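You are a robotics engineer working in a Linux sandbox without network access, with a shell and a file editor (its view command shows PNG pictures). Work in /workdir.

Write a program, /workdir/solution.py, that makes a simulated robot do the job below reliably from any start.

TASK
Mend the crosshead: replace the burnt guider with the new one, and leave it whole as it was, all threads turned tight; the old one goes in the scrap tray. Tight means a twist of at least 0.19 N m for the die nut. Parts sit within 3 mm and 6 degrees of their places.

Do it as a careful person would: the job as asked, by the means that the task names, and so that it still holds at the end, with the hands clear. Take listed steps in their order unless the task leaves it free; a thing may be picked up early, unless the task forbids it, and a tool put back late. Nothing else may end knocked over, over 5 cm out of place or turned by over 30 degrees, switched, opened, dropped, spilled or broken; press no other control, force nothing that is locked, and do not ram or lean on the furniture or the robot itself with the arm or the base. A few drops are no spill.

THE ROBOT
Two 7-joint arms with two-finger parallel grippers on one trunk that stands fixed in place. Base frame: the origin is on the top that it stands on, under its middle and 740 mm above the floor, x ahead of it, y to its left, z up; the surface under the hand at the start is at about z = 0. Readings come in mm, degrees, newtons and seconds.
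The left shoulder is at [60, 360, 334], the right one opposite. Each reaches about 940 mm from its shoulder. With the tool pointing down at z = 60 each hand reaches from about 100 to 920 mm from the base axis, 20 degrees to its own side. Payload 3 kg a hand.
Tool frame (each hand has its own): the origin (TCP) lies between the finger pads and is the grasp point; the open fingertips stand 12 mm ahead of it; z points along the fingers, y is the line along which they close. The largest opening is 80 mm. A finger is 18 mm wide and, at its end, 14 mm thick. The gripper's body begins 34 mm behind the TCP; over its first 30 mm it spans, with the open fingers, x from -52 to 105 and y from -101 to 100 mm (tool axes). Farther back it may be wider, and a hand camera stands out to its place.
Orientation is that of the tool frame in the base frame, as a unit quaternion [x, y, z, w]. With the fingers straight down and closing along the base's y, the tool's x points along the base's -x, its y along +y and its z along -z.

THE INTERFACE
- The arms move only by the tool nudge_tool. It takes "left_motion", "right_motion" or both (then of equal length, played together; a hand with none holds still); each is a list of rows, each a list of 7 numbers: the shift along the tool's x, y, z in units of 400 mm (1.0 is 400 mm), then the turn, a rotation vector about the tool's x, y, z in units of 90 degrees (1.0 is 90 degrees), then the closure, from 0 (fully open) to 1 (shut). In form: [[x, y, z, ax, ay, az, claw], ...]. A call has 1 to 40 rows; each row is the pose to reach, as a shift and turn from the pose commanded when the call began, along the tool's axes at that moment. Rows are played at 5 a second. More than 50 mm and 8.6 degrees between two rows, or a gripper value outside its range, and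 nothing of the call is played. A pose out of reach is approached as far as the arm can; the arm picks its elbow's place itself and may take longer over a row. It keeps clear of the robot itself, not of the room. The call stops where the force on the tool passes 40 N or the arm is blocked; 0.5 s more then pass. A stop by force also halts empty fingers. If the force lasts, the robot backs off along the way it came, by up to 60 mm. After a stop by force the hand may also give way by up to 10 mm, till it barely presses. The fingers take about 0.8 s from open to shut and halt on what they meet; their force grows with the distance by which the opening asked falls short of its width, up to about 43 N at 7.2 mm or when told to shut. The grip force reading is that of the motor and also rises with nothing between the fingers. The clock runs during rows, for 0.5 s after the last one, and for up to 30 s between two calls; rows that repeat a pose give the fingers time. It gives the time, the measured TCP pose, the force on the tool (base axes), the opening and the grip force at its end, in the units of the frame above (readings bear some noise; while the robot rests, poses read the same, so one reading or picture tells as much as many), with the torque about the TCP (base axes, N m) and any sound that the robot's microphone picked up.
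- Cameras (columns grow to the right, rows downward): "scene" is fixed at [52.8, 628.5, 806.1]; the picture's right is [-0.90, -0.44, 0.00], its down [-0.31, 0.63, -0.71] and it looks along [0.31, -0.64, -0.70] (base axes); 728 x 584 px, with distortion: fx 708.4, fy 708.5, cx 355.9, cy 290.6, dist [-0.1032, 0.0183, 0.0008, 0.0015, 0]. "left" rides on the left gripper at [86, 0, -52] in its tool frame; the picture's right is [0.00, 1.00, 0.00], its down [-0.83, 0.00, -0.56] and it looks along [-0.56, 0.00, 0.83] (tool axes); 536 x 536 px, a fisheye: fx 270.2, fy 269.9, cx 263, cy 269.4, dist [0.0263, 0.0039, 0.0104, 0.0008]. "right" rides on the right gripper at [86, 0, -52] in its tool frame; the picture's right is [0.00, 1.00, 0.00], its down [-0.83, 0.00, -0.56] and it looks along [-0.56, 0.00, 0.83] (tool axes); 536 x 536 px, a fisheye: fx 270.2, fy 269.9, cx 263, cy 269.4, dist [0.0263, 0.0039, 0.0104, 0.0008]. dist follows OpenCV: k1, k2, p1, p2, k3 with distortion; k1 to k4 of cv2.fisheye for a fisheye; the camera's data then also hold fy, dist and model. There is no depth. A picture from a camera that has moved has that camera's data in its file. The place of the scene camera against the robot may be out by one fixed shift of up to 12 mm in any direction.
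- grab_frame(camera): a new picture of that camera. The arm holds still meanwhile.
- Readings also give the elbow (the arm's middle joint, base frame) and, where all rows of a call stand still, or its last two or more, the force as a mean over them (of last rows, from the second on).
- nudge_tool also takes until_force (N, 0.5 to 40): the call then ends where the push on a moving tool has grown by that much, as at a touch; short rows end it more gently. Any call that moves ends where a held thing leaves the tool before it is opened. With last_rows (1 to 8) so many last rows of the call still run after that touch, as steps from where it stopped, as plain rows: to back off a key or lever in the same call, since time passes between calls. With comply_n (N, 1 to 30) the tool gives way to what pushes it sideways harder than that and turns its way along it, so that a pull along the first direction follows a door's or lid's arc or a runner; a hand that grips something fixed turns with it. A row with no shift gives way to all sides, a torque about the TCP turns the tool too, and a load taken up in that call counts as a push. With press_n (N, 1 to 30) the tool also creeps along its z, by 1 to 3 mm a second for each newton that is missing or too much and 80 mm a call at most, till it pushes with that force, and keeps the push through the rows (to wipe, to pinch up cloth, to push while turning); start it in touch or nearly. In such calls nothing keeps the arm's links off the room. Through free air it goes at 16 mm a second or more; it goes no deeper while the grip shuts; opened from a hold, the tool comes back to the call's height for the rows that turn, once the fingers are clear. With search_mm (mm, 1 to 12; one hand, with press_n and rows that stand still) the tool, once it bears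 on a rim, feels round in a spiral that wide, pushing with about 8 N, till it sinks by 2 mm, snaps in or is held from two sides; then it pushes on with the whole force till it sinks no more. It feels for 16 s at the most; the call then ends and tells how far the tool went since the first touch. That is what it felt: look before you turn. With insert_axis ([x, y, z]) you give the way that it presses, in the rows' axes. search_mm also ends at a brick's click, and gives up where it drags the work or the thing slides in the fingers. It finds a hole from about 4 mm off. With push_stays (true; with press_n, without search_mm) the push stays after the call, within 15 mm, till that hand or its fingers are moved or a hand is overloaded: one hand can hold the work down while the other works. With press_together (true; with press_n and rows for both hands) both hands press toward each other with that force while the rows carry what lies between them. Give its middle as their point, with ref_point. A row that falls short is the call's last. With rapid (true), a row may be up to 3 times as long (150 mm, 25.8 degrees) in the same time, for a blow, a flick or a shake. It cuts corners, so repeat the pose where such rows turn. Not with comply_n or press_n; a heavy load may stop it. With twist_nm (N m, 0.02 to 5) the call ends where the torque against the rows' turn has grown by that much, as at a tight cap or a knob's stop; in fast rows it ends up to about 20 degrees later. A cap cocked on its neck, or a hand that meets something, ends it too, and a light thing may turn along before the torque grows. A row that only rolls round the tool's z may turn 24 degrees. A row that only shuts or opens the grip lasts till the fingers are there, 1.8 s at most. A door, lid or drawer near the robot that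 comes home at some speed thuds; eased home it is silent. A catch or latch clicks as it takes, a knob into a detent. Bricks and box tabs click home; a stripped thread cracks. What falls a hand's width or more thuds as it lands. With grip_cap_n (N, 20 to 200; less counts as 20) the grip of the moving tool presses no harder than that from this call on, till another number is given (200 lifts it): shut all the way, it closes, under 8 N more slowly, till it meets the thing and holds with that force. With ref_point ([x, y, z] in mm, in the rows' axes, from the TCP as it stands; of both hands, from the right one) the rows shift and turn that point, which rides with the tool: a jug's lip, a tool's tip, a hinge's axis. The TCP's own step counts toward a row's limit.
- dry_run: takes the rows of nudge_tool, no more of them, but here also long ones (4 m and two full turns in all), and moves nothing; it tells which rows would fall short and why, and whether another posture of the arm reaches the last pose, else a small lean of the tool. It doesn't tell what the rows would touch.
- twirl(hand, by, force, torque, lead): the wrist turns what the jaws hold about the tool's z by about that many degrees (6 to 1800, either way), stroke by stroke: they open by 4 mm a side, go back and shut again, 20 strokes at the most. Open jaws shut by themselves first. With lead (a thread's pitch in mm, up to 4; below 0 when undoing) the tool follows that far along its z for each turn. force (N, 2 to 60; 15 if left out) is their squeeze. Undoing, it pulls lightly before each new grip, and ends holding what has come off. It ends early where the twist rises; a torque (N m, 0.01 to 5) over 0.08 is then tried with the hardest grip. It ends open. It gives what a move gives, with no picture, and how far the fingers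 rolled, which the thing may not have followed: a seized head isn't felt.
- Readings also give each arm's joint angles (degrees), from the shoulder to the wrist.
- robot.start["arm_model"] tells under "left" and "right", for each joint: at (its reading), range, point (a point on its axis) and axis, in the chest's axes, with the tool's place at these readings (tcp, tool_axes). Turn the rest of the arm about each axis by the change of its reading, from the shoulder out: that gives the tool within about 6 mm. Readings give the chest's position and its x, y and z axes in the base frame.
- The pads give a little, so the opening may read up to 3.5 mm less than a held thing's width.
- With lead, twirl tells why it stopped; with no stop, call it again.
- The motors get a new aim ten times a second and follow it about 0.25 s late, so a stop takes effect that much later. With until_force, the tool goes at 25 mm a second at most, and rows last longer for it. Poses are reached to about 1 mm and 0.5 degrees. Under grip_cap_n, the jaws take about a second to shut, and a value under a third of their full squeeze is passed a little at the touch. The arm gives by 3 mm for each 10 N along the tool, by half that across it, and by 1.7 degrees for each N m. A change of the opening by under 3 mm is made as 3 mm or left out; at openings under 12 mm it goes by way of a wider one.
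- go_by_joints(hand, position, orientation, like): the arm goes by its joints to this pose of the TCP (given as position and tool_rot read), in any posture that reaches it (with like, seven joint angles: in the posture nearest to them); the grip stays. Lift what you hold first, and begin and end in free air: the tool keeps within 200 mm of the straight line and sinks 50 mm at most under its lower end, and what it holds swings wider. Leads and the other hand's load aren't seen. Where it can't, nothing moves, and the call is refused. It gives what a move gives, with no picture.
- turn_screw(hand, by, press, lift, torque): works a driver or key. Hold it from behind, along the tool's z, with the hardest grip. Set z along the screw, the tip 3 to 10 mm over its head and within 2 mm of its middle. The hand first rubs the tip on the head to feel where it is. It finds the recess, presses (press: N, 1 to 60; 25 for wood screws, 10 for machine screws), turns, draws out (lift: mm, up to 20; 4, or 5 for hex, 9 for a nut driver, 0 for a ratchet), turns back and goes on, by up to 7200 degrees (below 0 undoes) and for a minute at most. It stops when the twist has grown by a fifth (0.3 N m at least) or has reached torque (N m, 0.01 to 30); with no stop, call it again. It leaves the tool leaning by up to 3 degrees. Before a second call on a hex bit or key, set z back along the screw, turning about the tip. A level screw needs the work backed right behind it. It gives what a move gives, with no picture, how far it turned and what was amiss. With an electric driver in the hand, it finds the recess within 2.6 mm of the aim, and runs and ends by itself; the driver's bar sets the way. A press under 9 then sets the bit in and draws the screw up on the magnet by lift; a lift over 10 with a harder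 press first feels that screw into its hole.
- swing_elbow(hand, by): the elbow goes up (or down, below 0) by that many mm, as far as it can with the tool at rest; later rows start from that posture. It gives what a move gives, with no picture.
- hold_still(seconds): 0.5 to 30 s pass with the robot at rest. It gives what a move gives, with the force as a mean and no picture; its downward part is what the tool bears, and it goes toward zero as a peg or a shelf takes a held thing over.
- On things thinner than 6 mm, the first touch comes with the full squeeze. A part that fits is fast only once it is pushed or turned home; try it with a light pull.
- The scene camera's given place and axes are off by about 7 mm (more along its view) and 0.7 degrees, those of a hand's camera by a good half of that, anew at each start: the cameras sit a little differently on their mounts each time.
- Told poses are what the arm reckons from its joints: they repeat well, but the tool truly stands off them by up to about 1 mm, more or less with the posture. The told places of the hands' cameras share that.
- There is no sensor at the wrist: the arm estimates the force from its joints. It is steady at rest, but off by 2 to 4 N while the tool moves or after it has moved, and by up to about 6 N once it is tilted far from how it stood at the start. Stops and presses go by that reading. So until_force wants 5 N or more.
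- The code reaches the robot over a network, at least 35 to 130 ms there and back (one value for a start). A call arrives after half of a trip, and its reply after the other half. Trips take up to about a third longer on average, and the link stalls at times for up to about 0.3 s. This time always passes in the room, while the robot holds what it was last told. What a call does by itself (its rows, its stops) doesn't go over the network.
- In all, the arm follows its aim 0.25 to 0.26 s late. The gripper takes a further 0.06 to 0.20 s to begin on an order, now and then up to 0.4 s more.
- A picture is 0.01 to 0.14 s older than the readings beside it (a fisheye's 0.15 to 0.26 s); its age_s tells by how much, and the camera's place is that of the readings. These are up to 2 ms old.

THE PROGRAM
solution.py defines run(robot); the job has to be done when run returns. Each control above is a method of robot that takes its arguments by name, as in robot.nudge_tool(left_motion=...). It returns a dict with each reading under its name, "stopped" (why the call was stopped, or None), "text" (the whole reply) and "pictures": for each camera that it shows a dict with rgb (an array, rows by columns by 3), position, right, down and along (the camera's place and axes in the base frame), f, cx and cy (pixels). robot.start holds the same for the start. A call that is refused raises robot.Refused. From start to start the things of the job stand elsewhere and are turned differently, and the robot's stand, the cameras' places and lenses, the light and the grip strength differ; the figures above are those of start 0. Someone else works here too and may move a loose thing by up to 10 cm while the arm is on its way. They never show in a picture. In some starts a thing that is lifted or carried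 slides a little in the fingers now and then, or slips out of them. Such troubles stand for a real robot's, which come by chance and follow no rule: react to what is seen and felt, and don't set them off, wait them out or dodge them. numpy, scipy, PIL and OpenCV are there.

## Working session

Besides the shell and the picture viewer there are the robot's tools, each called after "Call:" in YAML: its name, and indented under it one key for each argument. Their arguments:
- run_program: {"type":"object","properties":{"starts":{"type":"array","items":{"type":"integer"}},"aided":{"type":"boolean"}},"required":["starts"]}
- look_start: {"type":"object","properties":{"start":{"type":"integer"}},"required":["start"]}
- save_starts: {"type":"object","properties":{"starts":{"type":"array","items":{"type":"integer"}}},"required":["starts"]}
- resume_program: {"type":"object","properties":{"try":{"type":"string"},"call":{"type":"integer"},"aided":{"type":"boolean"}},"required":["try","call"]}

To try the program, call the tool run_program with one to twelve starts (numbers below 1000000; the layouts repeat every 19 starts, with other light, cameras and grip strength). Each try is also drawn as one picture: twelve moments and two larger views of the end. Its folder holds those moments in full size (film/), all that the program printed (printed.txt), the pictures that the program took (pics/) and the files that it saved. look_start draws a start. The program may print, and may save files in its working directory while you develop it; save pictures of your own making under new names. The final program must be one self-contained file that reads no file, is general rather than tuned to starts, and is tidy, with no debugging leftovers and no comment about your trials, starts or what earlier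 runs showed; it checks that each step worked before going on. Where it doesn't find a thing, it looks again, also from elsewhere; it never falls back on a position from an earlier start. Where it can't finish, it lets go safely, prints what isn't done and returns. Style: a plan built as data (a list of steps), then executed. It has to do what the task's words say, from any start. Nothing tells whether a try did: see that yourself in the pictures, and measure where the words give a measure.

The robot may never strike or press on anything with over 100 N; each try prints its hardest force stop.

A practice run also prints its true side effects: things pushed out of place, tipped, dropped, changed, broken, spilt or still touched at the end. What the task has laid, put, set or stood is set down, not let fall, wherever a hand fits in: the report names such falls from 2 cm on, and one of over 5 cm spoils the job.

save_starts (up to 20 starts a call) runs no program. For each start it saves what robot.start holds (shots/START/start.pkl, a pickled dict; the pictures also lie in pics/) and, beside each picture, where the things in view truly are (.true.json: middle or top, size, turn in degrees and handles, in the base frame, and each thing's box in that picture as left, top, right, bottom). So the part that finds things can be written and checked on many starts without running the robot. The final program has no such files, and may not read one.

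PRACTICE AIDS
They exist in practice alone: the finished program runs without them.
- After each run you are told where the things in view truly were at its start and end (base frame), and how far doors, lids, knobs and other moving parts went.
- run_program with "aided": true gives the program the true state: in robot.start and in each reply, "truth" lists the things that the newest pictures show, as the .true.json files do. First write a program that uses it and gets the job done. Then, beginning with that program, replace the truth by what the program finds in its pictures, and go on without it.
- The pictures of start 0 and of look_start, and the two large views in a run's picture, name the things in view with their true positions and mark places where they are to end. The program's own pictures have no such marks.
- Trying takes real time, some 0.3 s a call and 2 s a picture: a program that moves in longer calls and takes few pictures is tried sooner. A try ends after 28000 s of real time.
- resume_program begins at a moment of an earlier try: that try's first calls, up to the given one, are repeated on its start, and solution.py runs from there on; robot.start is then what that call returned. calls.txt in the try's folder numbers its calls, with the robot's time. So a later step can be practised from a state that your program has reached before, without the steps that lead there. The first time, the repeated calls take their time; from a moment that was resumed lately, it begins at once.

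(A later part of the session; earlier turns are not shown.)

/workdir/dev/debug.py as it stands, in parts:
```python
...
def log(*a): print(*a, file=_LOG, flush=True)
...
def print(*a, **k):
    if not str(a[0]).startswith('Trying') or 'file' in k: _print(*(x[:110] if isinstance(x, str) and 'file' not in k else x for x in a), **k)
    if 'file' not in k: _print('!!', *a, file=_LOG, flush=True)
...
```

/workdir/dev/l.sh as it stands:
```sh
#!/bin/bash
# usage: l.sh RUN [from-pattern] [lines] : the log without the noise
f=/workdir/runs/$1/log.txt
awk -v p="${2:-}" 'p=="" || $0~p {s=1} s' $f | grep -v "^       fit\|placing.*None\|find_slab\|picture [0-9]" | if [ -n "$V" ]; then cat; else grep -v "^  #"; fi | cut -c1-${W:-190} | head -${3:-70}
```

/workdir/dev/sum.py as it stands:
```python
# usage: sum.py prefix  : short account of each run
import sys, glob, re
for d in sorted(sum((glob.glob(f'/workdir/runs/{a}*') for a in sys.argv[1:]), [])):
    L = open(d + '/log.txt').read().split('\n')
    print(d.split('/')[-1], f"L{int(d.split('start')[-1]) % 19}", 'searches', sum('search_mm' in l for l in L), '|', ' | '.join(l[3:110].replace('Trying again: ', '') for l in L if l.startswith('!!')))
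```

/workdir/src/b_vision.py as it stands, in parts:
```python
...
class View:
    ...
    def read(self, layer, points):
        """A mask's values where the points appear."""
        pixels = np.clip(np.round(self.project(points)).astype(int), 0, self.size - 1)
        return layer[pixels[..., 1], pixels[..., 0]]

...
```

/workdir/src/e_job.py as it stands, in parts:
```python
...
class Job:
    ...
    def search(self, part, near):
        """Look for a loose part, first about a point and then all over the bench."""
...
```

Call:
run_program:
  starts: [578,472,589,591,594,596,599,601]
  aided: true

```text
start 578: the program ran to its end; ended at 501 s after 304 calls; force stops 0; side effects: none; picture: runs/048_start578/film.png
truly, at the start (base frame, mm): new guider middle [358.0, -66.0, 25.0], turned -134.0 degrees; crosshead die middle [305.0, 50.0, 130.0], turned -90.0 degrees; pressure ring middle [305.0, 50.0, 139.0], turned -90.0 degrees; die nut middle [305.0, 50.0, 115.0], turned -90.0 degrees; scrap top [349.0, -205.0, 4.0], turned -89.0 degrees; leaflet middle [620.0, 38.0, 133.0], turned -78.0 degrees; scrap tray middle [349.0, -205.0, 18.0], turned -89.0 degrees
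truly, at the end (base frame, mm): new guider middle [305.0, 50.0, 99.0], turned -118.0 degrees; crosshead die middle [305.0, 49.0, 130.0], turned -88.0 degrees; pressure ring middle [305.0, 49.0, 139.0], turned -90.0 degrees; die nut middle [305.0, 50.0, 115.0], turned -96.0 degrees; scrap top [349.0, -205.0, 4.0], turned -89.0 degrees; scrap tray middle [349.0, -205.0, 18.0], turned -89.0 degrees; leaflet middle [620.0, 38.0, 133.0], turned -78.0 degrees
The crosshead is mended.
cpu 32 calls 290 pics 33

start 472: the program ran to its end; ended at 523 s after 325 calls; force stops 0; side effects: none; picture: runs/048_start472/film.png
truly, at the start (base frame, mm): new guider middle [99.0, -186.0, 25.0], turned 130.0 degrees; crosshead die middle [255.0, 50.0, 130.0], turned -90.0 degrees; pressure ring middle [255.0, 50.0, 139.0], turned -90.0 degrees; die nut middle [255.0, 50.0, 115.0], turned -90.0 degrees; scrap top [287.0, -119.0, 4.0], turned 108.0 degrees; leaflet middle [516.0, 141.0, 133.0], turned -98.0 degrees
truly, at the end (base frame, mm): crosshead die middle [255.0, 50.0, 130.0], turned -90.0 degrees; pressure ring middle [255.0, 50.0, 139.0], turned -90.0 degrees; die nut middle [255.0, 50.0, 115.0], turned -90.0 degrees; burnt guider middle [288.0, -120.0, 29.0], turned -150.0 degrees; scrap top [287.0, -119.0, 4.0], turned 108.0 degrees; scrap tray middle [287.0, -119.0, 18.0], turned 108.0 degrees; leaflet middle [516.0, 141.0, 133.0], turned -98.0 degrees
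The crosshead is mended.
cpu 42 calls 311 pics 33

start 589: the program ran to its end; ended at 614 s after 395 calls; force stops 0; side effects: none; picture: runs/048_start589/film.png
truly, at the start (base frame, mm): new guider middle [219.0, 127.0, 25.0], turned 142.0 degrees; crosshead die middle [305.0, 150.0, 130.0], turned -90.0 degrees; pressure ring middle [305.0, 150.0, 139.0], turned -90.0 degrees; die nut middle [305.0, 150.0, 115.0], turned -90.0 degrees; scrap top [362.0, -37.0, 4.0], turned 131.0 degrees; leaflet middle [614.0, 115.0, 133.0], turned -91.0 degrees; scrap tray middle [362.0, -37.0, 18.0], turned 131.0 degrees
truly, at the end (base frame, mm): new guider middle [305.0, 150.0, 99.0], turned -128.0 degrees; crosshead die middle [305.0, 149.0, 130.0], turned 173.0 degrees; pressure ring middle [305.0, 149.0, 139.0], turned -90.0 degrees; die nut middle [305.0, 150.0, 115.0], turned -103.0 degrees; burnt guider middle [363.0, -36.0, 29.0], turned -116.0 degrees; scrap top [362.0, -37.0, 4.0], turned 131.0 degrees; scrap tray middle [362.0, -37.0, 18.0], turned 131.0 degrees; leaflet middle [614.0, 115.0, 133.0], turned -91.0 degrees
The crosshead is mended.
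cpu 61 calls 380 pics 45

start 591: the program ran to its end; ended at 493 s after 318 calls; force stops 0; side effects: none; picture: runs/048_start591/film.png
truly, at the start (base frame, mm): new guider middle [260.0, 37.0, 25.0], turned -115.0 degrees; crosshead die middle [255.0, 150.0, 130.0], turned -90.0 degrees; pressure ring middle [255.0, 150.0, 139.0], turned -90.0 degrees; die nut middle [255.0, 150.0, 115.0], turned -90.0 degrees; scrap top [328.0, -117.0, 4.0], turned -88.0 degrees; leaflet middle [535.0, 230.0, 133.0], turned -97.0 degrees
truly, at the end (base frame, mm): new guider middle [255.0, 150.0, 99.0], turned -115.0 degrees; crosshead die middle [256.0, 149.0, 130.0], turned -104.0 degrees; pressure ring middle [256.0, 149.0, 139.0], turned -89.0 degrees; die nut middle [255.0, 150.0, 115.0], turned -93.0 degrees; burnt guider middle [329.0, -117.0, 29.0], turned -101.0 degrees; scrap top [328.0, -117.0, 4.0], turned -88.0 degrees; leaflet middle [535.0, 230.0, 133.0], turned -97.0 degrees; scrap tray middle [328.0, -117.0, 18.0], turned -88.0 degrees
The crosshead is mended.
cpu 34 calls 304 pics 35

start 594: the program ran to its end; ended at 495 s after 321 calls; force stops 0; side effects: none; picture: runs/048_start594/film.png
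truly, at the start (base frame, mm): new guider middle [301.0, 36.0, 25.0], turned -127.0 degrees; crosshead die middle [305.0, 150.0, 130.0], turned -90.0 degrees; pressure ring middle [305.0, 150.0, 139.0], turned -90.0 degrees; die nut middle [305.0, 150.0, 115.0], turned -90.0 degrees; scrap top [364.0, -88.0, 4.0], turned -112.0 degrees; leaflet middle [509.0, 241.0, 133.0], turned -81.0 degrees
truly, at the end (base frame, mm): crosshead die middle [305.0, 149.0, 130.0], turned -136.0 degrees; pressure ring middle [306.0, 149.0, 139.0], turned -87.0 degrees; die nut middle [305.0, 150.0, 115.0], turned -101.0 degrees; burnt guider middle [365.0, -89.0, 29.0], turned -75.0 degrees; scrap top [364.0, -88.0, 4.0], turned -112.0 degrees; leaflet middle [509.0, 241.0, 133.0], turned -81.0 degrees; scrap tray middle [364.0, -88.0, 18.0], turned -112.0 degrees
The crosshead is mended.
cpu 44 calls 307 pics 35

start 596: the program ran to its end; ended at 504 s after 304 calls; force stops 0; side effects: none; picture: runs/048_start596/film.png
truly, at the start (base frame, mm): new guider middle [193.0, 61.0, 25.0], turned 117.0 degrees; crosshead die middle [205.0, 150.0, 130.0], turned -90.0 degrees; pressure ring middle [205.0, 150.0, 139.0], turned -90.0 degrees; die nut middle [205.0, 150.0, 115.0], turned -90.0 degrees; scrap top [300.0, -116.0, 4.0], turned -59.0 degrees; leaflet middle [415.0, 261.0, 133.0], turned -73.0 degrees
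truly, at the end (base frame, mm): crosshead die middle [206.0, 150.0, 130.0], turned -87.0 degrees; pressure ring middle [206.0, 150.0, 139.0], turned -89.0 degrees; die nut middle [205.0, 150.0, 115.0], turned -99.0 degrees; scrap top [300.0, -116.0, 4.0], turned -59.0 degrees; leaflet middle [415.0, 261.0, 133.0], turned -73.0 degrees; scrap tray middle [300.0, -116.0, 18.0], turned -59.0 degrees
The crosshead is mended.
cpu 43 calls 290 pics 34

start 599: the program ran to its end; ended at 527 s after 321 calls; force stops 0; side effects: none; picture: runs/048_start599/film.png
truly, at the start (base frame, mm): new guider middle [454.0, 121.0, 25.0], turned 0.0 degrees; crosshead die middle [305.0, 150.0, 130.0], turned -90.0 degrees; pressure ring middle [305.0, 150.0, 139.0], turned -90.0 degrees; die nut middle [305.0, 150.0, 115.0], turned -90.0 degrees; scrap top [415.0, -111.0, 4.0], turned 102.0 degrees; leaflet middle [626.0, 34.0, 133.0], turned -95.0 degrees; scrap tray middle [415.0, -111.0, 18.0], turned 102.0 degrees
truly, at the end (base frame, mm): new guider middle [305.0, 150.0, 99.0], turned -15.0 degrees; crosshead die middle [306.0, 149.0, 130.0], turned 89.0 degrees; pressure ring middle [306.0, 149.0, 139.0], turned -74.0 degrees; die nut middle [305.0, 150.0, 115.0], turned -101.0 degrees; burnt guider middle [414.0, -112.0, 29.0], turned -149.0 degrees; scrap top [415.0, -111.0, 4.0], turned 102.0 degrees; scrap tray middle [415.0, -111.0, 18.0], turned 102.0 degrees; leaflet middle [626.0, 34.0, 133.0], turned -95.0 degrees
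The crosshead is mended.
cpu 42 calls 307 pics 33

start 601: the program crashed; ended at 951 s after 489 calls; force stops 0; side effects: xh ring is still touched; picture: runs/048_start601/film.png
truly, at the start (base frame, mm): new guider middle [186.0, 153.0, 25.0], turned 48.0 degrees; crosshead die middle [255.0, 200.0, 130.0], turned -90.0 degrees; pressure ring middle [255.0, 200.0, 139.0], turned -90.0 degrees; die nut middle [255.0, 200.0, 115.0], turned -90.0 degrees; scrap top [330.0, -11.0, 4.0], turned -66.0 degrees; leaflet middle [579.0, 154.0, 133.0], turned -100.0 degrees; scrap tray middle [330.0, -11.0, 18.0], turned -66.0 degrees
truly, at the end (base frame, mm): new guider middle [255.0, 200.0, 99.0], turned 165.0 degrees; die carrier middle [255.0, 200.0, 103.0], turned -90.0 degrees; crosshead die middle [256.0, 199.0, 130.0], turned -90.0 degrees; pressure ring middle [256.0, 199.0, 139.0], turned -89.0 degrees; die nut middle [134.0, 30.0, 26.0], turned -17.0 degrees; burnt guider middle [329.0, -12.0, 29.0], turned -150.0 degrees; scrap top [330.0, -11.0, 4.0], turned -66.0 degrees; scrap tray middle [330.0, -11.0, 18.0], turned -66.0 degrees; leaflet middle [579.0, 154.0, 133.0], turned -100.0 degrees
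Stopped: the fingers have not closed on the part. Not done: put on the die nut; tighten the die nut; withdraw.
cpu 277 calls 483 pics 76
Traceback (most recent call last):
  File "solution.py", line 1764, in run
    job.grip_nut(h.easy_yaw(b.head.at), grip_cap_n=28)
    ~~~~~~~~~~~~^^^^^^^^^^^^^^^^^^^^^^^^^^^^^^^^^^^^^^
  File "solution.py", line 1309, in grip_nut
    self.hand.shut_on(NUT.width, **options)
    ~~~~~~~~~~~~~~~~~^^^^^^^^^^^^^^^^^^^^^^
  File "solution.py", line 923, in shut_on
    raise Trouble('the fingers have not closed on the part')
<run_path>.Trouble: the fingers have not closed on the part
```

```bash
cd /workdir && python dev/sum.py 048 | cut -c1-260; python - <<'E'
import glob,re,numpy as np
for f in sorted(glob.glob('runs/048*/log.txt')):
    L=open(f).read().split('\n')
    for i in [i for i,l in enumerate(L) if l.startswith('    twist_home')]:
        idle=float(re.search(r'twist_home\s+([-\d.]+)',L[i])[1])
        j=i-1; seq=[]
        while 'twist_nm' not in L[j]:
            m=re.search(r'Mz([-\d.]+)',L[j])
            if m: seq.append(round(float(m[1])-idle,2))
            j-=1
        print(f.split('/')[1],L[i].split()[-1],'top4',np.mean(sorted(seq)[-4:]).round(2),seq[::-1])
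    print('    ',[l for l in L if l.startswith('FURTHER')])
E
```

```text
048_start472 L16 searches 1 | The crosshead is mended. | cpu 42 calls 311 pics 33
048_start578 L8 searches 1 | The crosshead is mended. | cpu 32 calls 290 pics 33
048_start589 L0 searches 0 | the burnt guider has slipped from the fingers. | the crosshead die has slipped from the fingers. | the arm falls short of its aim. | the arm falls short of its aim. | a move was refused: it found no way there; nothing moved. | the 
048_start591 L2 searches 1 | the burnt guider has slipped from the fingers. | The crosshead is mended. | cpu 34 calls 304 pics 35
048_start594 L5 searches 0 | the pressure ring has slipped from the fingers. | The crosshead is mended. | cpu 44 calls 307 pics 35
048_start596 L7 searches 1 | The crosshead is mended. | cpu 43 calls 290 pics 34
048_start599 L10 searches 0 | The crosshead is mended. | cpu 42 calls 307 pics 33
048_start601 L12 searches 3 | the pressure ring has slipped from the fingers. | the new guider is not where it was. | the die nut has slipped from the fingers. | the fingers have not closed on the part. | the die nut is not where it was. | the die nut cannot b
048_start472 True top4 0.78 [0.4, 0.29, 0.35, 0.66, 0.79, 0.89, 0.74, 0.6, 0.43, 0.36, 0.64, 0.57, 0.68, 0.65, 0.45]
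     ['FURTHER [[-90.0], [-90.0], [-90.0], [-90.0], [-90.0], [-90.0]]']
048_start578 True top4 0.54 [0.26, 0.21, 0.27, 0.28, 0.24, 0.38, 0.36, 0.37, 0.44, 0.34, 0.35, 0.31, 0.23, 0.66, 0.67]
     ['FURTHER [[-96.0], [-96.0], [-96.0], [-96.0], [-96.0], [-96.0]]']
048_start589 True top4 0.63 [0.43, 0.34, 0.34, 0.31, 0.38, 0.32, 0.32, 0.41, 0.79, 0.7, 0.52, 0.47, 0.41, 0.29, 0.51]
     ['FURTHER [[-103.0], [-103.0], [-103.0], [-103.0], [-103.0], [-103.0]]']
048_start591 True top4 0.69 [0.36, 0.31, 0.37, 0.37, 0.33, 0.32, 0.38, 0.76, 0.63, 0.67, 0.47, 0.38, 0.5, 0.52, 0.71]
     ['FURTHER [[-93.0], [-93.0], [-93.0], [-93.0], [-93.0], [-93.0]]']
048_start594 True top4 0.72 [0.2, 0.21, 0.7, 0.64, 0.25, 0.41, 0.1, 0.11, 0.71, 0.65, 0.82, 0.4, 0.54, 0.45, 0.39]
     ['FURTHER [[-101.0], [-101.0], [-101.0], [-101.0], [-101.0], [-101.0]]']
048_start596 True top4 0.62 [0.28, 0.42, 0.69, 0.48, 0.34, 0.17, 0.49, 0.49, 0.42, 0.52, 0.16, 0.24, 0.56, 0.58, 0.66]
     ['FURTHER [[-99.0], [-99.0], [-99.0], [-99.0], [-99.0], [-99.0]]']
048_start599 False top4 0.13 [0.09, 0.13, 0.1, 0.09, 0.13, 0.13, 0.08, 0.11, 0.1, 0.07, 0.11, 0.13, 0.12, 0.08, 0.03]
048_start599 True top4 0.65 [0.35, 0.3, 0.31, 0.43, 0.44, 0.54, 0.52, 0.53, 0.64, 0.67, 0.7, 0.6, 0.54, 0.33, 0.29]
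     ['FURTHER [[-101.0], [-101.0], [-101.0], [-101.0], [-101.0], [-101.0]]']
     []
```

```bash
cd /workdir && V=1 W=230 dev/l.sh 048_start601 "==== step 11" 175 | grep -v "fit_load\|UNWIND"
```

```text
==== step 11 put on the die nut (after call 279, t 564.6)
>> take  die nut
    choose_grasp  die nut P([414.8 215.2   0. ] y150 p0.0) -> G(P([414.8 215.2  50. ] y150 p0.0) o80 held P([  0.   0. -50.] y0 p0.0))
  #282 r t568.8 n13  p[414.8, 215.3, 93.6] y150 p0.2 F[-2.1, -0.5, 2.6] Mz0.07 w79.9 f0.1 q[40, 41, 20, 96, -19, 44, -79]  
    near die nut P([414.8 215.2   0. ] y150 p0.0) -> P([414.6 215.9   0. ] y150 p0.0) 0.53
  #284 r t570.1 n2  p[414.1, 216.7, 93.8] y150 p-0.2 F[-0.9, -1.0, 0.6] Mz0.04 w79.9 f0.0 q[40, 42, 20, 96, -19, 44, -80]  
  #285 r t572.6 n3 {'until_force': 8} p[415.0, 214.8, 49.7] y150 p-0.1 F[-1.8, -1.1, 0.6] Mz0.25 w79.9 f0.0 q[41, 46, 19, 95, -20, 42, -79]  
  #286 r t574.3 n1 {'grip_cap_n': 200} p[414.5, 214.9, 49.7] y150 p0.2 F[0.8, -0.8, 1.6] Mz0.12 w51.7 f34.1 q[41, 46, 18, 95, -21, 41, -79]  
  #287 r t575.8 n5  p[414.9, 215.1, 131.2] y150 p0.2 F[-0.4, -2.4, 0.0] Mz0.04 w21.6 f0.0 q[40, 37, 20, 97, -17, 47, -81] stopped in row 5 (right hand): the held thing left the tool; the commanded pose is now the measured one 
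      T die nut [447, 268, 26] y-31 t90
!! Trying again: the die nut has slipped from the fingers.
>> recover  the die nut has slipped from the fingers
>> unload 
  #288 r t577.2 n4  p[414.9, 215.1, 131.2] y150 p0.2 F[-0.7, -2.3, 0.0] Mz0.03 w0.0 f26.3 q[40, 37, 20, 97, -17, 47, -81]  
  #289 r t578.4 n1  p[414.9, 215.1, 131.1] y150 p0.2 F[-0.7, -2.3, 0.0] Mz0.03 w14.0 f0.1 q[40, 37, 20, 97, -17, 47, -81]  
  #290 r t579.3 n2  p[414.9, 215.0, 131.2] y150 p0.2 F[-0.7, -2.3, 0.0] Mz0.03 w14.0 f0.1 q[40, 37, 20, 97, -17, 47, -81]  
>> retrieve  die nut
>> search  die nut [414.9 215.1 131.2]
  #292 r t585.3 n26  p[414.9, 215.2, 220.0] y-27 p0.1 F[0.6, -0.8, -1.2] Mz-0.05 w79.9 f0.1 q[66, 28, -9, 95, 5, 56, 81]  
  #295 r t588.8 n14  p[415.1, 215.5, 220.2] y58 p0.1 F[0.4, -1.0, 0.6] Mz-0.08 w79.9 f0.1 q[53, 28, 5, 95, -3, 56, 2]  
  #298 r t594.0 n15  p[414.8, 214.7, 219.6] y148 p-0.1 F[-0.1, -1.8, 0.9] Mz-0.04 w79.9 f0.0 q[42, 29, 18, 95, -10, 56, -83]  
  #301 r t597.6 n14  p[415.0, 215.2, 220.0] y-127 p0.1 F[-0.4, -1.0, -0.1] Mz0.09 w79.9 f0.0 q[30, 33, 33, 94, -20, 58, -162]  
    anywhere die nut -> P([430.4 237.5  26. ] y419 p90.0) 0.75
>> take  die nut
    choose_grasp  die nut P([430.4 237.5  26. ] y419 p90.0) -> G(P([449.  268.4  26. ] y-31 p0.0) o80 held P([ -0. -36.  -0.] y90 p90.0))
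  #305 r t622.8 n37  p[449.1, 267.8, 93.5] y-31 p-0.4 F[-1.6, -0.7, 1.4] Mz0.01 w79.9 f0.1 q[68, 51, -14, 76, 13, 53, 82]  
    near die nut P([430.4 237.5  26. ] y419 p90.0) -> P([430.7 237.4  26. ] y419 p90.0) 0.70
  #307 r t624.0 n2  p[449.5, 268.5, 93.3] y-31 p0.3 F[-1.7, -1.1, 1.0] Mz0.01 w79.9 f0.1 q[68, 51, -14, 76, 14, 53, 82]  
  #308 r t627.5 n3 {'until_force': 8} p[448.6, 268.9, 25.6] y-30 p0.3 F[0.3, -0.2, 2.8] Mz0.15 w79.9 f0.0 q[67, 59, -12, 73, 14, 48, 81]  
  #309 r t629.2 n1 {'grip_cap_n': 200} p[449.4, 269.3, 27.6] y-30 p0.0 F[-0.2, -0.5, 3.3] Mz0.07 w58.9 f34.0 q[67, 58, -12, 74, 14, 47, 81]  
      T die nut [446, 265, 26] y-30 t91
!! Trying again: the fingers have not closed on the part.
>> recover  the fingers have not closed on the part
  #310 r t630.2 n1  p[448.7, 268.3, 26.0] y-30 p0.0 F[0.0, -1.4, 0.7] Mz0.0 w72.9 f0.1 q[67, 58, -12, 74, 14, 48, 81]  
  #311 r t631.5 n4  p[448.6, 268.3, 93.2] y-30 p0.0 F[0.4, -0.1, -0.2] Mz0.02 w72.9 f0.2 q[68, 51, -13, 76, 13, 52, 82]  
      T die nut [438, 257, 26] y-29 t90
>> take  die nut
    choose_grasp  die nut P([430.7 237.4  26. ] y419 p90.0) -> G(P([449.  268.4  26. ] y-31 p15.0) o80 held P([ -0. -36.  -0.] y90 p90.0))
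  #314 r t634.4 n7  p[448.8, 268.5, 94.5] y-30 p14.7 F[-1.3, -0.8, 1.9] Mz0.04 w79.9 f0.1 q[59, 52, -5, 74, 23, 56, 73]  
    near die nut P([430.7 237.4  26. ] y419 p90.0) -> P([429.3 239.7  26. ] y416 p90.0) 0.35
!! Trying again: the die nut is not where it was.
>> recover  the die nut is not where it was
  #316 r t635.5 n1  p[448.8, 268.5, 94.4] y-30 p14.7 F[-1.2, -0.7, 2.0] Mz0.04 w79.9 f0.1 q[59, 52, -5, 74, 23, 56, 73]  
  #317 r t636.5 n2  p[448.8, 268.5, 94.4] y-30 p14.7 F[-1.3, -0.8, 1.9] Mz0.04 w79.9 f0.1 q[59, 52, -5, 74, 23, 56, 73]  
>> retrieve  die nut
>> search  die nut [430.7 237.4  26. ]
  #319 r t638.5 n7  p[429.5, 234.1, 220.6] y-27 p0.4 F[0.5, -1.4, 0.4] Mz0.02 w79.9 f0.0 q[70, 33, -14, 88, 9, 58, 79]  
  #322 r t642.1 n14  p[429.2, 235.1, 220.5] y58 p0.4 F[-0.4, -1.8, -1.0] Mz0.0 w79.9 f0.1 q[59, 33, -1, 87, 0, 59, 0]  
  #325 r t647.3 n15  p[429.4, 234.6, 219.3] y148 p-0.2 F[-0.2, -2.4, 0.7] Mz0.0 w79.9 f0.1 q[46, 33, 14, 88, -9, 58, -84]  
  #328 r t650.9 n14  p[428.8, 235.0, 220.5] y-127 p-0.2 F[-0.4, -1.1, 1.2] Mz0.07 w79.9 f0.1 q[36, 36, 28, 87, -19, 61, -164]  
    anywhere die nut -> P([421.9 226.2  26. ] y420 p90.0) 0.79
>> take  die nut
    choose_grasp  die nut P([421.9 226.2  26. ] y420 p90.0) -> G(P([439.7 257.4  33. ] y60 p0.0) o80 held P([-36.  -0.  -7.] y0 p90.0))
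  #332 r t673.6 n25  p[439.5, 257.4, 92.4] y60 p-0.2 F[-0.7, -0.8, 2.4] Mz0.03 w79.9 f0.1 q[62, 48, -4, 82, 4, 49, -4]  
    near die nut P([421.9 226.2  26. ] y420 p90.0) -> P([422.1 226.9  26. ] y420 p90.0) 0.64
  #334 r t675.0 n2  p[439.8, 258.5, 93.6] y61 p0.3 F[-0.5, -1.3, 0.9] Mz0.06 w79.9 f0.1 q[62, 48, -4, 81, 4, 50, -4]  
  #335 r t678.1 n3 {'until_force': 8} p[440.2, 258.5, 32.6] y60 p0.1 F[-0.4, -1.5, 1.5] Mz0.04 w79.9 f0.1 q[61, 54, -4, 79, 4, 45, -4]  
  #336 r t679.8 n1 {'grip_cap_n': 200} p[439.9, 258.7, 32.7] y60 p-0.1 F[1.0, -1.6, 0.6] Mz-0.02 w51.7 f34.2 q[61, 54, -4, 79, 4, 45, -4]  
  #337 r t681.4 n5  p[439.0, 258.1, 114.6] y60 p-0.2 F[0.0, -0.7, -5.3] Mz-0.07 w51.7 f34.2 q[61, 45, -4, 82, 3, 51, -3]  
      T die nut [438, 256, 108] y-29 t90
>> insert  die nut
>> park 
    placing  P([ 475. -160.   26.] y0 p90.0) -> P([ 475. -160.   33.] y75 p0.0)
  #340 r t687.6 n26  p[474.9, -160.2, 113.3] y75 p-0.1 F[-0.2, -1.4, -2.2] Mz0.07 w51.4 f33.4 q[38, 9, -11, 145, 4, 25, -52]  
      T die nut [474, -163, 100] y-15 t91
    is_bare   [ 475. -160.   26.] -> True
  #342 r t688.7 n2  p[474.8, -160.2, 113.4] y75 p-0.1 F[-0.3, -1.4, -2.2] Mz0.06 w51.4 f33.1 q[38, 9, -11, 145, 4, 25, -52]  
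  #343 r t691.8 n4 {'until_force': 7} p[474.5, -159.8, 56.6] y75 p-0.1 F[0.3, -1.1, -3.1] Mz0.05 w51.4 f33.4 q[39, 19, -11, 143, 12, 17, -58]  
      T die nut [474, -163, 43] y-15 t91
  #344 r t693.9 n8 {'until_force': 7} p[474.9, -159.8, 39.9] y75 p-0.1 F[-1.1, -1.6, -1.5] Mz0.02 w51.4 f33.0 q[37, 22, -9, 142, 13, 15, -59] stopped in row 8 (right hand): the force on the tool changed by as much as was asked; th
      T die nut [474, -163, 26] y-14 t90
  #345 r t694.8 n1  p[475.1, -159.7, 40.0] y75 p-0.1 F[-0.4, -1.5, 1.6] Mz0.04 w65.4 f0.0 q[37, 22, -9, 142, 13, 15, -59]  
  #346 r t696.2 n4  p[475.0, -159.9, 92.4] y75 p-0.1 F[-0.4, -1.3, -0.4] Mz-0.02 w65.4 f0.1 q[40, 13, -13, 144, 8, 22, -55]  
!! Trying again: the die nut cannot be brought to its seat as it is held.
>> recover  the die nut cannot be brought to its seat as it is held
  #347 r t697.4 n1  p[475.0, -159.9, 92.3] y75 p-0.1 F[-0.5, -1.4, -0.4] Mz-0.02 w79.4 f0.1 q[40, 13, -13, 144, 8, 22, -55]  
  #348 r t698.3 n2  p[475.0, -159.8, 93.1] y75 p-0.1 F[-0.1, -1.5, -0.6] Mz-0.03 w79.4 f0.1 q[40, 13, -13, 144, 8, 22, -55]  
>> take  die nut
    choose_grasp  die nut P([ 465.8 -194.6   26. ] y75 p90.0) -> G(P([ 474.9 -159.8   26. ] y75 p0.0) o80 held P([-36.   0.  -0.] y0 p90.0))
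  #351 r t700.4 n4  p[475.0, -159.8, 93.0] y75 p-0.1 F[-0.5, -1.0, -0.7] Mz0.05 w79.4 f0.1 q[40, 13, -13, 144, 8, 22, -55]  
    near die nut P([ 465.8 -194.6   26. ] y75 p90.0) -> P([ 466.3 -196.1   26. ] y76 p90.0) 0.62
  #353 r t701.7 n2  p[475.9, -161.2, 93.1] y76 p-0.1 F[-1.2, 0.0, -0.1] Mz-0.03 w79.4 f0.0 q[39, 13, -12, 144, 8, 23, -56]  
  #354 r t705.2 n3 {'until_force': 8} p[474.7, -161.3, 26.1] y75 p0.0 F[0.8, -0.5, 2.0] Mz0.16 w79.4 f0.0 q[35, 24, -7, 142, 13, 13, -59]  
  #355 r t707.0 n1 {'grip_cap_n': 200} p[474.7, -161.3, 26.1] y75 p0.0 F[1.3, 0.1, 2.0] Mz0.22 w51.5 f33.3 q[35, 24, -7, 142, 13, 13, -59]  
  #356 r t708.6 n5  p[475.3, -161.4, 107.2] y75 p0.0 F[-0.7, -2.7, -4.5] Mz0.07 w51.5 f34.2 q[39, 10, -12, 145, 5, 24, -54]  
      T die nut [475, -163, 107] y-15 t90
>> insert  die nut
>> park 
    placing  P([400. 290.  26.] y0 p90.0) -> P([400. 290.  26.] y90 p0.0)
  #359 r t715.3 n28  p[400.0, 290.1, 105.5] y90 p-0.2 F[-0.6, -1.0, -2.1] Mz0.07 w51.5 f34.0 q[63, 48, 0, 79, 0, 52, -28]  
      T die nut [400, 288, 106] y0 t90
    is_bare   [400. 290.  26.] -> True
  #361 r t716.3 n2  p[400.1, 289.9, 105.0] y90 p0.5 F[-0.2, -1.3, -2.4] Mz0.03 w51.5 f34.1 q[63, 48, 0, 78, 0, 53, -28]  
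  #362 r t719.3 n4 {'until_force': 7} p[400.3, 290.4, 50.7] y90 p-0.0 F[-0.4, -1.3, -2.1] Mz0.11 w51.5 f34.3 q[62, 54, 0, 77, 0, 48, -27]  
      T die nut [400, 289, 51] y0 t90
  #363 r t721.7 n9 {'until_force': 7} p[399.8, 290.0, 28.6] y90 p-0.0 F[0.2, -0.1, -1.5] Mz0.01 w51.5 f34.2 q[62, 56, 0, 76, 0, 46, -27]  
      T die nut [400, 288, 29] y0 t90
  #364 r t723.7 n7 {'until_force': 7} p[400.2, 289.5, 26.1] y90 p-0.2 F[-0.4, -1.8, -0.5] Mz0.06 w51.5 f34.1 q[62, 56, 0, 76, 0, 46, -27] stopped in row 7 (right hand): the force on the tool changed by as much as was asked; the co
      T die nut [400, 288, 26] y0 t90
  #365 r t724.6 n1  p[400.3, 289.6, 26.3] y90 p-0.2 F[0.3, -1.4, 1.9] Mz0.04 w65.5 f0.1 q[62, 56, 0, 76, 0, 46, -27]  
  #366 r t726.0 n4  p[400.5, 289.4, 93.0] y90 p-0.0 F[0.0, -0.7, 1.1] Mz0.01 w65.5 f0.1 q[62, 49, 0, 79, 0, 51, -27]  
!! Trying again: the die nut cannot be brought to its seat as it is held.
>> recover  the die nut cannot be brought to its seat as it is held
  #367 r t727.0 n1  p[400.5, 289.5, 92.9] y90 p-0.0 F[-0.1, -0.7, 1.1] Mz0.02 w79.5 f0.0 q[62, 49, 0, 79, 0, 51, -27]  
  #368 r t728.0 n2  p[400.5, 289.5, 92.9] y90 p-0.0 F[-0.1, -0.7, 1.1] Mz0.01 w79.5 f0.0 q[62, 49, 0, 79, 0, 51, -27]  
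>> take  die nut
    choose_grasp  die nut P([400.2 253.5  26. ] y90 p90.0) -> G(P([400.2 289.5  26. ] y90 p0.0) o80 held P([-36.   0.  -0.] y0 p90.0))
   dry runs short: 4
  #375 r t730.6 n4  p[400.3, 289.6, 93.1] y90 p0.1 F[0.4, -0.9, 2.0] Mz0.09 w79.5 f0.1 q[62, 49, 0, 79, 0, 51, -27]  
    near die nut P([400.2 253.5  26. ] y90 p90.0) -> P([401.1 253.2  26. ] y90 p90.0) 0.59
  #377 r t731.9 n2  p[400.3, 289.6, 93.2] y90 p0.1 F[0.4, -0.8, 2.0] Mz0.08 w79.5 f0.0 q[62, 49, 0, 79, 0, 51, -27]  
  #378 r t735.4 n3 {'until_force': 8} p[401.3, 289.4, 25.7] y90 p-0.1 F[-1.2, -2.1, 1.3] Mz0.06 w79.5 f0.0 q[61, 57, 0, 76, 0, 46, -27]  
  #379 r t737.1 n1 {'grip_cap_n': 200} p[401.0, 289.4, 25.6] y90 p-0.0 F[-1.2, -3.4, 2.7] Mz-0.06 w51.7 f33.7 q[61, 57, 0, 76, 0, 46, -27]  
  #380 r t738.7 n5  p[401.3, 288.6, 106.5] y90 p-0.2 F[-0.2, -1.1, -3.2] Mz0.0 w51.7 f33.9 q[61, 48, 1, 79, -1, 52, -27]  
      T die nut [401, 287, 107] y0 t90
>> insert  die nut
>> park 
    placing  P([ 385. -235.   26.] y0 p90.0) -> P([ 385. -235.   26.] y75 p0.0)
  #383 r t744.3 n24  p[383.8, -234.5, 107.5] y75 p-0.2 F[-0.1, -1.3, -3.2] Mz0.01 w51.7 f34.1 q[34, -3, -13, 165, -2, 17, -52]  
      T die nut [384, -236, 108] y-15 t90
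    is_bare   [ 385. -235.   26.] -> True
  #385 r t745.4 n2  p[385.5, -235.4, 107.7] y75 p0.3 F[-0.3, -0.5, -3.6] Mz-0.01 w51.7 f34.8 q[34, -3, -13, 165, -3, 18, -51]  
  #386 r t748.6 n4 {'until_force': 7} p[385.6, -234.6, 49.8] y75 p-0.1 F[-0.7, -1.1, -1.6] Mz0.08 w51.7 f33.7 q[34, 10, -9, 163, 15, 5, -65]  
      T die nut [385, -236, 50] y-15 t90
  #387 r t750.8 n8 {'until_force': 7} p[384.8, -235.7, 29.5] y75 p-0.1 F[0.7, -0.7, -2.6] Mz0.13 w51.7 f34.0 q[28, 15, -2, 161, 19, 2, -68]  
      T die nut [385, -237, 30] y-15 t90
  #388 r t752.7 n8 {'until_force': 7} p[384.7, -234.8, 25.9] y75 p-0.1 F[-0.4, -1.5, -2.2] Mz0.1 w51.7 f33.9 q[28, 16, -2, 161, 19, 2, -68] stopped in row 7 (right hand): the force on the tool changed by as much as was asked; the 
      T die nut [384, -236, 26] y-15 t90
  #389 r t753.7 n1  p[384.8, -234.7, 25.9] y75 p-0.1 F[-0.2, -0.9, 1.3] Mz0.12 w65.7 f0.1 q[28, 16, -2, 161, 19, 2, -68]  
  #390 r t755.1 n4  p[384.4, -234.7, 92.8] y75 p-0.0 F[0.3, 0.0, -0.6] Mz0.12 w65.7 f0.1 q[41, 0, -20, 165, 0, 14, -53]  
!! Trying again: the die nut cannot be brought to its seat as it is held.
>> recover  the die nut cannot be brought to its seat as it is held
  #391 r t756.1 n1  p[384.5, -234.6, 92.8] y75 p-0.0 F[0.4, -0.1, -0.5] Mz0.11 w79.7 f0.1 q[41, 0, -20, 165, 0, 14, -53]  
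  #392 r t757.0 n2  p[384.5, -234.6, 92.7] y75 p-0.1 F[0.6, -0.6, 0.0] Mz0.13 w79.7 f0.0 q[41, 0, -20, 165, 0, 14, -54]  
>> take  die nut
    choose_grasp  die nut P([ 375.4 -269.6   26. ] y75 p90.0) -> G(P([ 389.  -218.5   26. ] y75 p45.0) o80 held P([-37.4  -0.  -37.4] y0 p45.0))
  #395 r t760.0 n11  p[388.9, -218.1, 96.5] y75 p45.0 F[-0.6, -2.1, 1.8] Mz0.04 w79.7 f0.0 q[51, 16, -15, 140, -25, 63, -20]  
    near die nut P([ 375.4 -269.6   26. ] y75 p90.0) -> P([ 375.2 -268.7   26. ] y75 p90.0) 0.62
  #397 r t761.4 n2  p[389.2, -218.0, 96.3] y75 p45.4 F[-1.4, -1.9, 1.3] Mz0.13 w79.7 f0.1 q[51, 16, -15, 139, -25, 64, -20]  
  #398 r t765.0 n3 {'until_force': 8} p[389.6, -217.6, 25.8] y74 p45.0 F[-1.6, 0.1, 3.4] Mz0.28 w79.7 f0.0 q[49, 27, -14, 137, -24, 55, -18]  
  #399 r t766.6 n1 {'grip_cap_n': 200} p[389.6, -217.6, 25.8] y74 p44.9 F[-1.6, -0.8, 2.5] Mz0.24 w51.7 f34.5 q[49, 27, -14, 137, -24, 55, -18]  
  #400 r t768.2 n5  p[389.3, -217.8, 107.3] y75 p44.6 F[-1.4, 0.1, -4.6] Mz0.19 w51.7 f34.4 q[50, 14, -14, 140, -25, 65, -20]  
      T die nut [384, -236, 107] y-15 t90
>> insert  die nut
    placing  P([255.6 200.5 123. ] y0 p0.0) -> P([255.6 200.5 139.8] y120 p-45.0)
  #403 r t770.9 n28  p[389.1, -217.0, 235.0] y75 p44.8 F[-0.8, -0.7, 1.2] Mz0.09 w7.4 f0.0 q[50, -2, -13, 138, -26, 83, -24] stopped in row 7 (right hand): the held thing left the tool; the commanded pose is now the measured one [
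      T die nut [401, -185, 36] y13 t180
!! Trying again: the die nut has slipped from the fingers.
>> recover  the die nut has slipped from the fingers
>> unload 
  #404 r t772.3 n4  p[389.0, -217.3, 235.4] y75 p45.0 F[-1.3, 0.0, 1.3] Mz0.1 w0.0 f26.3 q[50, -2, -13, 138, -26, 83, -24]  
  #405 r t773.3 n1  p[388.8, -217.1, 235.3] y75 p44.8 F[-0.4, -0.6, 1.6] Mz0.12 w14.0 f0.0 q[50, -2, -13, 138, -26, 83, -24]  
  #406 r t774.2 n2  p[388.9, -217.2, 235.2] y75 p44.8 F[-0.9, -0.8, 1.4] Mz0.23 w14.0 f0.1 q[50, -2, -13, 138, -26, 83, -25]  
>> retrieve  die nut
>> search  die nut [ 389.1 -217.   235. ]
  #408 r t779.1 n21  p[389.2, -216.5, 219.9] y-61 p0.1 F[0.5, -2.0, 2.0] Mz0.09 w79.9 f0.0 q[26, -23, -3, 161, -1, 41, 86]  
  #411 r t782.6 n14  p[389.2, -216.9, 219.6] y24 p0.2 F[-0.1, -1.9, 0.0] Mz0.17 w79.9 f0.2 q[40, -23, -18, 160, -11, 42, 8]  
  #414 r t788.2 n15  p[388.8, -216.9, 220.1] y113 p0.1 F[0.9, -1.4, 1.2] Mz0.04 w79.9 f0.1 q[57, -27, -36, 160, -23, 45, -72]  
  #417 r t791.8 n14  p[389.6, -217.6, 220.0] y-161 p-0.1 F[0.7, -2.5, 1.3] Mz0.0 w79.9 f0.1 q[71, -34, -52, 158, -35, 50, -149]  
    anywhere die nut -> P([ 400.8 -184.4   72. ] y0 p180.0) 0.65
>> take  die nut
    choose_grasp  die nut P([ 400.8 -184.4   72. ] y0 p180.0) -> G(P([ 400.8 -184.4   50. ] y75 p-25.0) o80 held P([ 9.3  0.  19.9] y0 p-155.0))
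  #421 r t826.4 n19  p[400.8, -184.0, 95.6] y75 p-14.8 F[-0.4, -1.8, 1.5] Mz-0.07 w79.9 f0.0 q[97, 10, -62, 157, 72, 19, -108]  
    near die nut P([ 400.8 -184.4   72. ] y0 p180.0) -> P([ 400.5 -185.4   72. ] y0 p180.0) 0.51
  #423 r t827.8 n3  p[400.4, -185.8, 94.8] y75 p-25.2 F[1.3, -0.5, 1.3] Mz0.06 w79.9 f0.0 q[90, 8, -59, 156, 91, 24, -130]  
  #424 r t830.4 n3 {'until_force': 8} p[400.8, -184.8, 50.5] y75 p-25.1 F[-0.2, -2.1, 1.0] Mz0.05 w79.9 f0.0 q[86, 23, -53, 153, 105, 34, -138]  
  #425 r t832.1 n1 {'grip_cap_n': 200} p[400.6, -184.8, 50.4] y75 p-25.1 F[-1.4, -1.7, 1.1] Mz0.08 w51.9 f33.6 q[86, 23, -53, 153, 105, 34, -138]  
  #426 r t834.4 n5  p[400.4, -185.4, 131.3] y75 p-24.9 F[0.4, -1.6, -5.6] Mz0.01 w51.9 f33.8 q[88, -8, -59, 161, 65, 11, -109]  
      T die nut [400, -186, 117] y13 t180
>> insert  die nut
>> park 
    placing  P([130.  -10.   34.4] y0 p-105.0) -> P([133.5   3.1  38.1] y75 p50.0)
  #429 r t841.2 n19  p[133.5, 3.3, 118.7] y75 p49.7 F[-1.3, -0.8, -2.4] Mz0.29 w51.9 f33.8 q[66, 22, 11, 125, -1, 82, 4]  
      T die nut [130, -10, 115] y-7 t105
    is_bare   [130.  -10.   34.4] -> True
```

View /workdir/runs/048_start601/film.png

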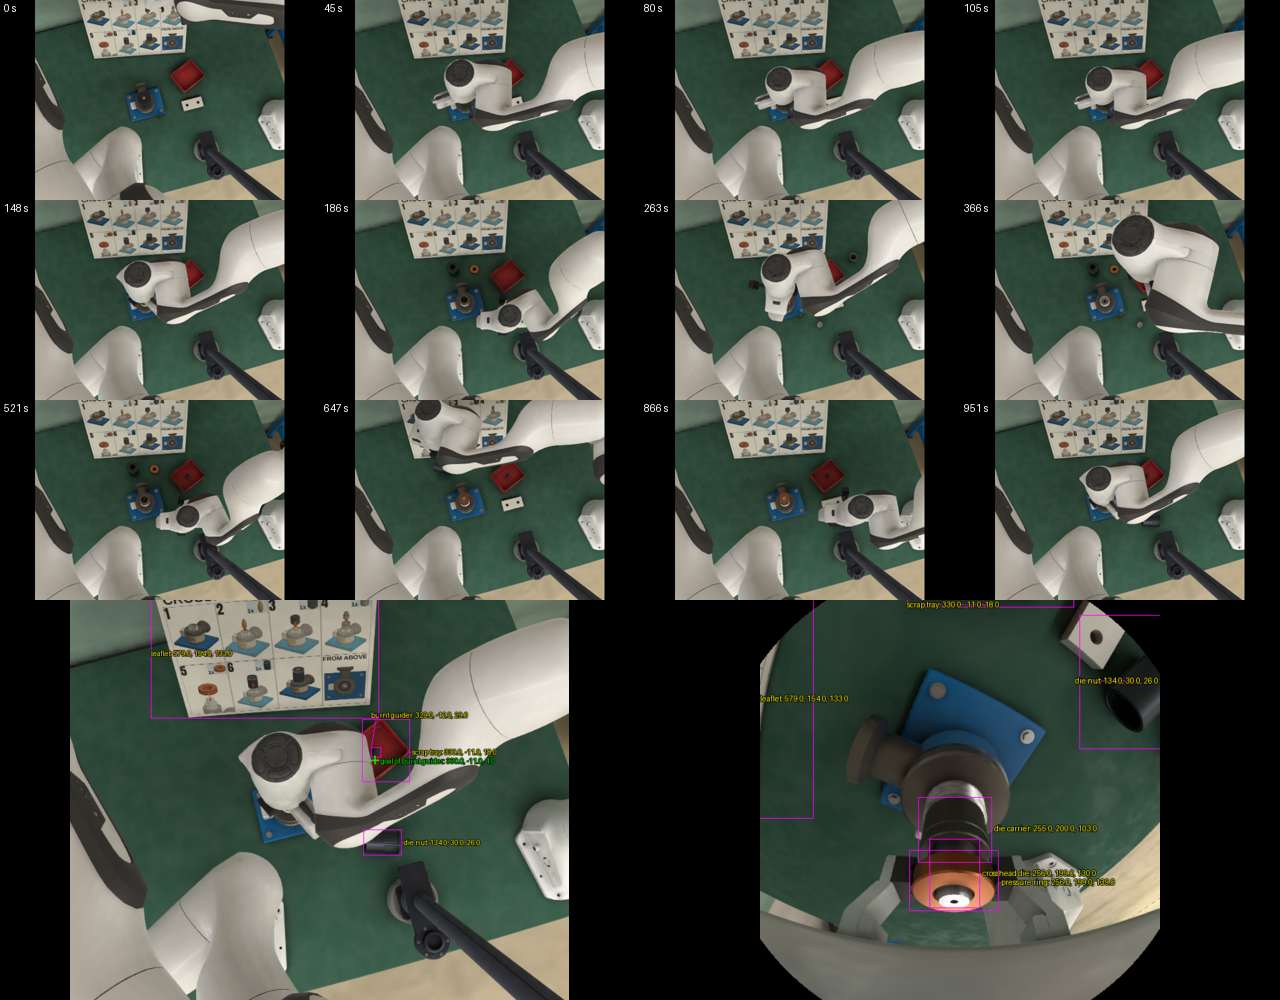

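```bash
cd /workdir && V=1 W=230 dev/l.sh 048_start601 "#429 " 110 | grep -v "fit_load\|UNWIND\|n1 \|n2 \|n1[0-9] "
```

```text
      T die nut [130, -10, 115] y-7 t105
    is_bare   [130.  -10.   34.4] -> True
  #432 r t845.3 n4 {'until_force': 7} p[134.0, 3.0, 62.3] y75 p50.0 F[-1.5, -0.2, -1.4] Mz0.29 w51.9 f33.8 q[66, 29, 11, 124, -2, 76, 5]  
      T die nut [130, -11, 58] y-7 t105
  #433 r t847.7 n9 {'until_force': 7} p[133.8, 2.5, 40.5] y75 p50.0 F[-1.2, -1.0, -1.0] Mz0.25 w51.9 f34.2 q[66, 32, 10, 123, -3, 74, 6]  
      T die nut [130, -11, 37] y-7 t105
  #434 r t849.6 n7 {'until_force': 7} p[134.0, 4.1, 37.6] y75 p50.3 F[-0.5, -1.3, 4.7] Mz0.22 w51.9 f34.1 q[66, 33, 10, 122, -3, 74, 5]  
      T die nut [130, -10, 34] y-7 t105
      T die nut [132, -2, 26] y-15 t90
  #436 r t852.6 n4  p[133.2, 3.3, 93.1] y75 p50.1 F[-1.1, -0.3, -0.3] Mz0.12 w65.9 f0.0 q[65, 25, 12, 124, -2, 80, 5]  
!! Trying again: the die nut cannot be brought to its seat as it is held.
>> recover  the die nut cannot be brought to its seat as it is held
>> take  die nut
    choose_grasp  die nut P([139.7  25.8  26. ] y255 p90.0) -> G(P([130.5  -9.   26. ] y165 p0.0) o80 held P([  0. -36.  -0.] y90 p90.0))
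    near die nut P([139.7  25.8  26. ] y255 p90.0) -> P([140.3  27.6  26. ] y254 p90.0) 0.42
  #444 r t863.8 n3 {'until_force': 8} p[130.8, -6.9, 56.3] y164 p0.3 F[0.5, 0.4, -0.2] Mz0.01 w79.9 f0.2 q[62, 10, 12, 161, -17, 8, -73] stopped in row 2 (right hand): the force on the tool changed by as much as was asked; the com
      T die nut [130, -2, 26] y-16 t90
!! Trying again: the hand met something on its way down to the die nut.
>> recover  the hand met something on its way down to the die nut
  #446 r t865.7 n3  p[130.5, -7.0, 92.6] y164 p0.2 F[-0.8, -1.0, -1.3] Mz0.01 w79.9 f0.1 q[56, 1, 21, 163, -3, 15, -83]  
>> take  die nut
    choose_grasp  die nut P([140.3  27.6  26. ] y254 p90.0) -> G(P([130.5  -7.   26. ] y164 p-15.0) o80 held P([ -0. -36.  -0.] y90 p90.0))
  #449 r t868.4 n7  p[130.6, -7.0, 95.2] y165 p-15.3 F[-0.5, -1.6, 0.2] Mz-0.01 w79.9 f0.0 q[54, 1, 24, 160, 41, 22, -125]  
    near die nut P([140.3  27.6  26. ] y254 p90.0) -> P([139.   33.1  26. ] y254 p90.0) 0.70
  #452 r t873.2 n3 {'until_force': 8} p[128.8, -1.9, 25.9] y164 p-14.8 F[-0.7, -1.2, 2.4] Mz-0.04 w79.9 f0.0 q[52, 19, 27, 155, 46, 8, -131]  
      T die nut [131, 3, 26] y-17 t91
!! Trying again: the fingers have not closed on the part.
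>> recover  the fingers have not closed on the part
  #455 r t878.1 n4  p[129.0, -3.4, 93.4] y164 p-15.1 F[0.1, -1.4, 0.2] Mz-0.02 w72.7 f0.0 q[50, 2, 28, 160, 44, 20, -126]  
      T die nut [135, 14, 26] y-15 t90
>> take  die nut
    choose_grasp  die nut P([139.   33.1  26. ] y254 p90.0) -> G(P([118.4   1.6  26. ] y164 p0.0) o80 held P([-11. -36.  -0.] y90 p90.0))
  #458 r t880.8 n7  p[118.0, 1.5, 93.1] y164 p-0.0 F[0.8, -2.2, 1.9] Mz0.08 w79.7 f0.0 q[54, 2, 25, 162, -3, 15, -80]  
    near die nut P([139.   33.1  26. ] y254 p90.0) -> P([140.9  34.2  26. ] y254 p90.0) 0.40
!! Trying again: the die nut is not where it was.
>> recover  the die nut is not where it was
>> retrieve  die nut
>> search  die nut [139.   33.1  26. ]
  #463 r t889.4 n23  p[138.7, 33.6, 220.1] y79 p0.2 F[0.3, -0.2, 2.2] Mz0.08 w79.7 f0.0 q[39, -19, 40, 153, 18, 43, -13]  
  #466 r t894.7 n20  p[138.7, 33.2, 219.8] y169 p0.3 F[-0.6, -2.3, 1.7] Mz0.13 w79.7 f0.0 q[58, -16, 20, 153, 8, 41, -95]  
  #472 r t910.3 n38  p[340.6, -120.0, 329.3] y-0 p15.2 F[-1.7, 1.1, 1.7] Mz0.12 w79.7 f0.0 q[9, -26, 24, 141, 18, 76, 23]  
    anywhere die nut -> P([144.8  48.9  26. ] y255 p90.0) 0.77
>> take  die nut
    choose_grasp  die nut P([144.8  48.9  26. ] y255 p90.0) -> G(P([135.5  14.1  26. ] y165 p0.0) o80 held P([  0. -36.  -0.] y90 p90.0))
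  #476 r t931.5 n24  p[136.1, 14.2, 92.6] y165 p0.0 F[1.7, -0.3, 2.1] Mz0.07 w79.7 f0.0 q[41, 4, 34, 159, -9, 17, -79]  
    near die nut P([144.8  48.9  26. ] y255 p90.0) -> P([144.6  49.2  26. ] y254 p90.0) 0.69
  #479 r t936.2 n3 {'until_force': 8} p[135.5, 14.5, 26.5] y164 p0.2 F[-0.2, -0.4, 1.9] Mz0.19 w79.7 f0.0 q[57, 19, 13, 154, -37, 7, -57]  
      T die nut [136, 20, 26] y-15 t91
!! Trying again: the fingers have not closed on the part.
  #482 r t940.7 n4  p[134.7, 13.5, 92.8] y165 p0.2 F[-0.5, -0.9, -0.2] Mz0.05 w72.7 f0.1 q[39, 4, 36, 159, -11, 16, -77]  
      T die nut [134, 30, 26] y-17 t90
  #483 r t942.6 n7  p[135.0, 14.2, 329.7] y165 p0.2 F[0.9, -1.0, 0.3] Mz-0.01 w72.7 f0.1 q[46, -33, 29, 147, 17, 63, -100]  
!! Stopped: the fingers have not closed on the part. Not done: put on the die nut; tighten the die nut; withdraw.
!! cpu 277 calls 483 pics 76
    sight_head   -> P([255.6 200.5   0. ] y-0 p0.0)
  #488 r t949.5 n3 {'until_force': 8} p[255.3, 200.2, 136.6] y116 p0.1 F[0.7, -1.8, 1.9] Mz0.05 w72.7 f0.0 q[40, 27, 31, 117, -21, 41, -30]  
```

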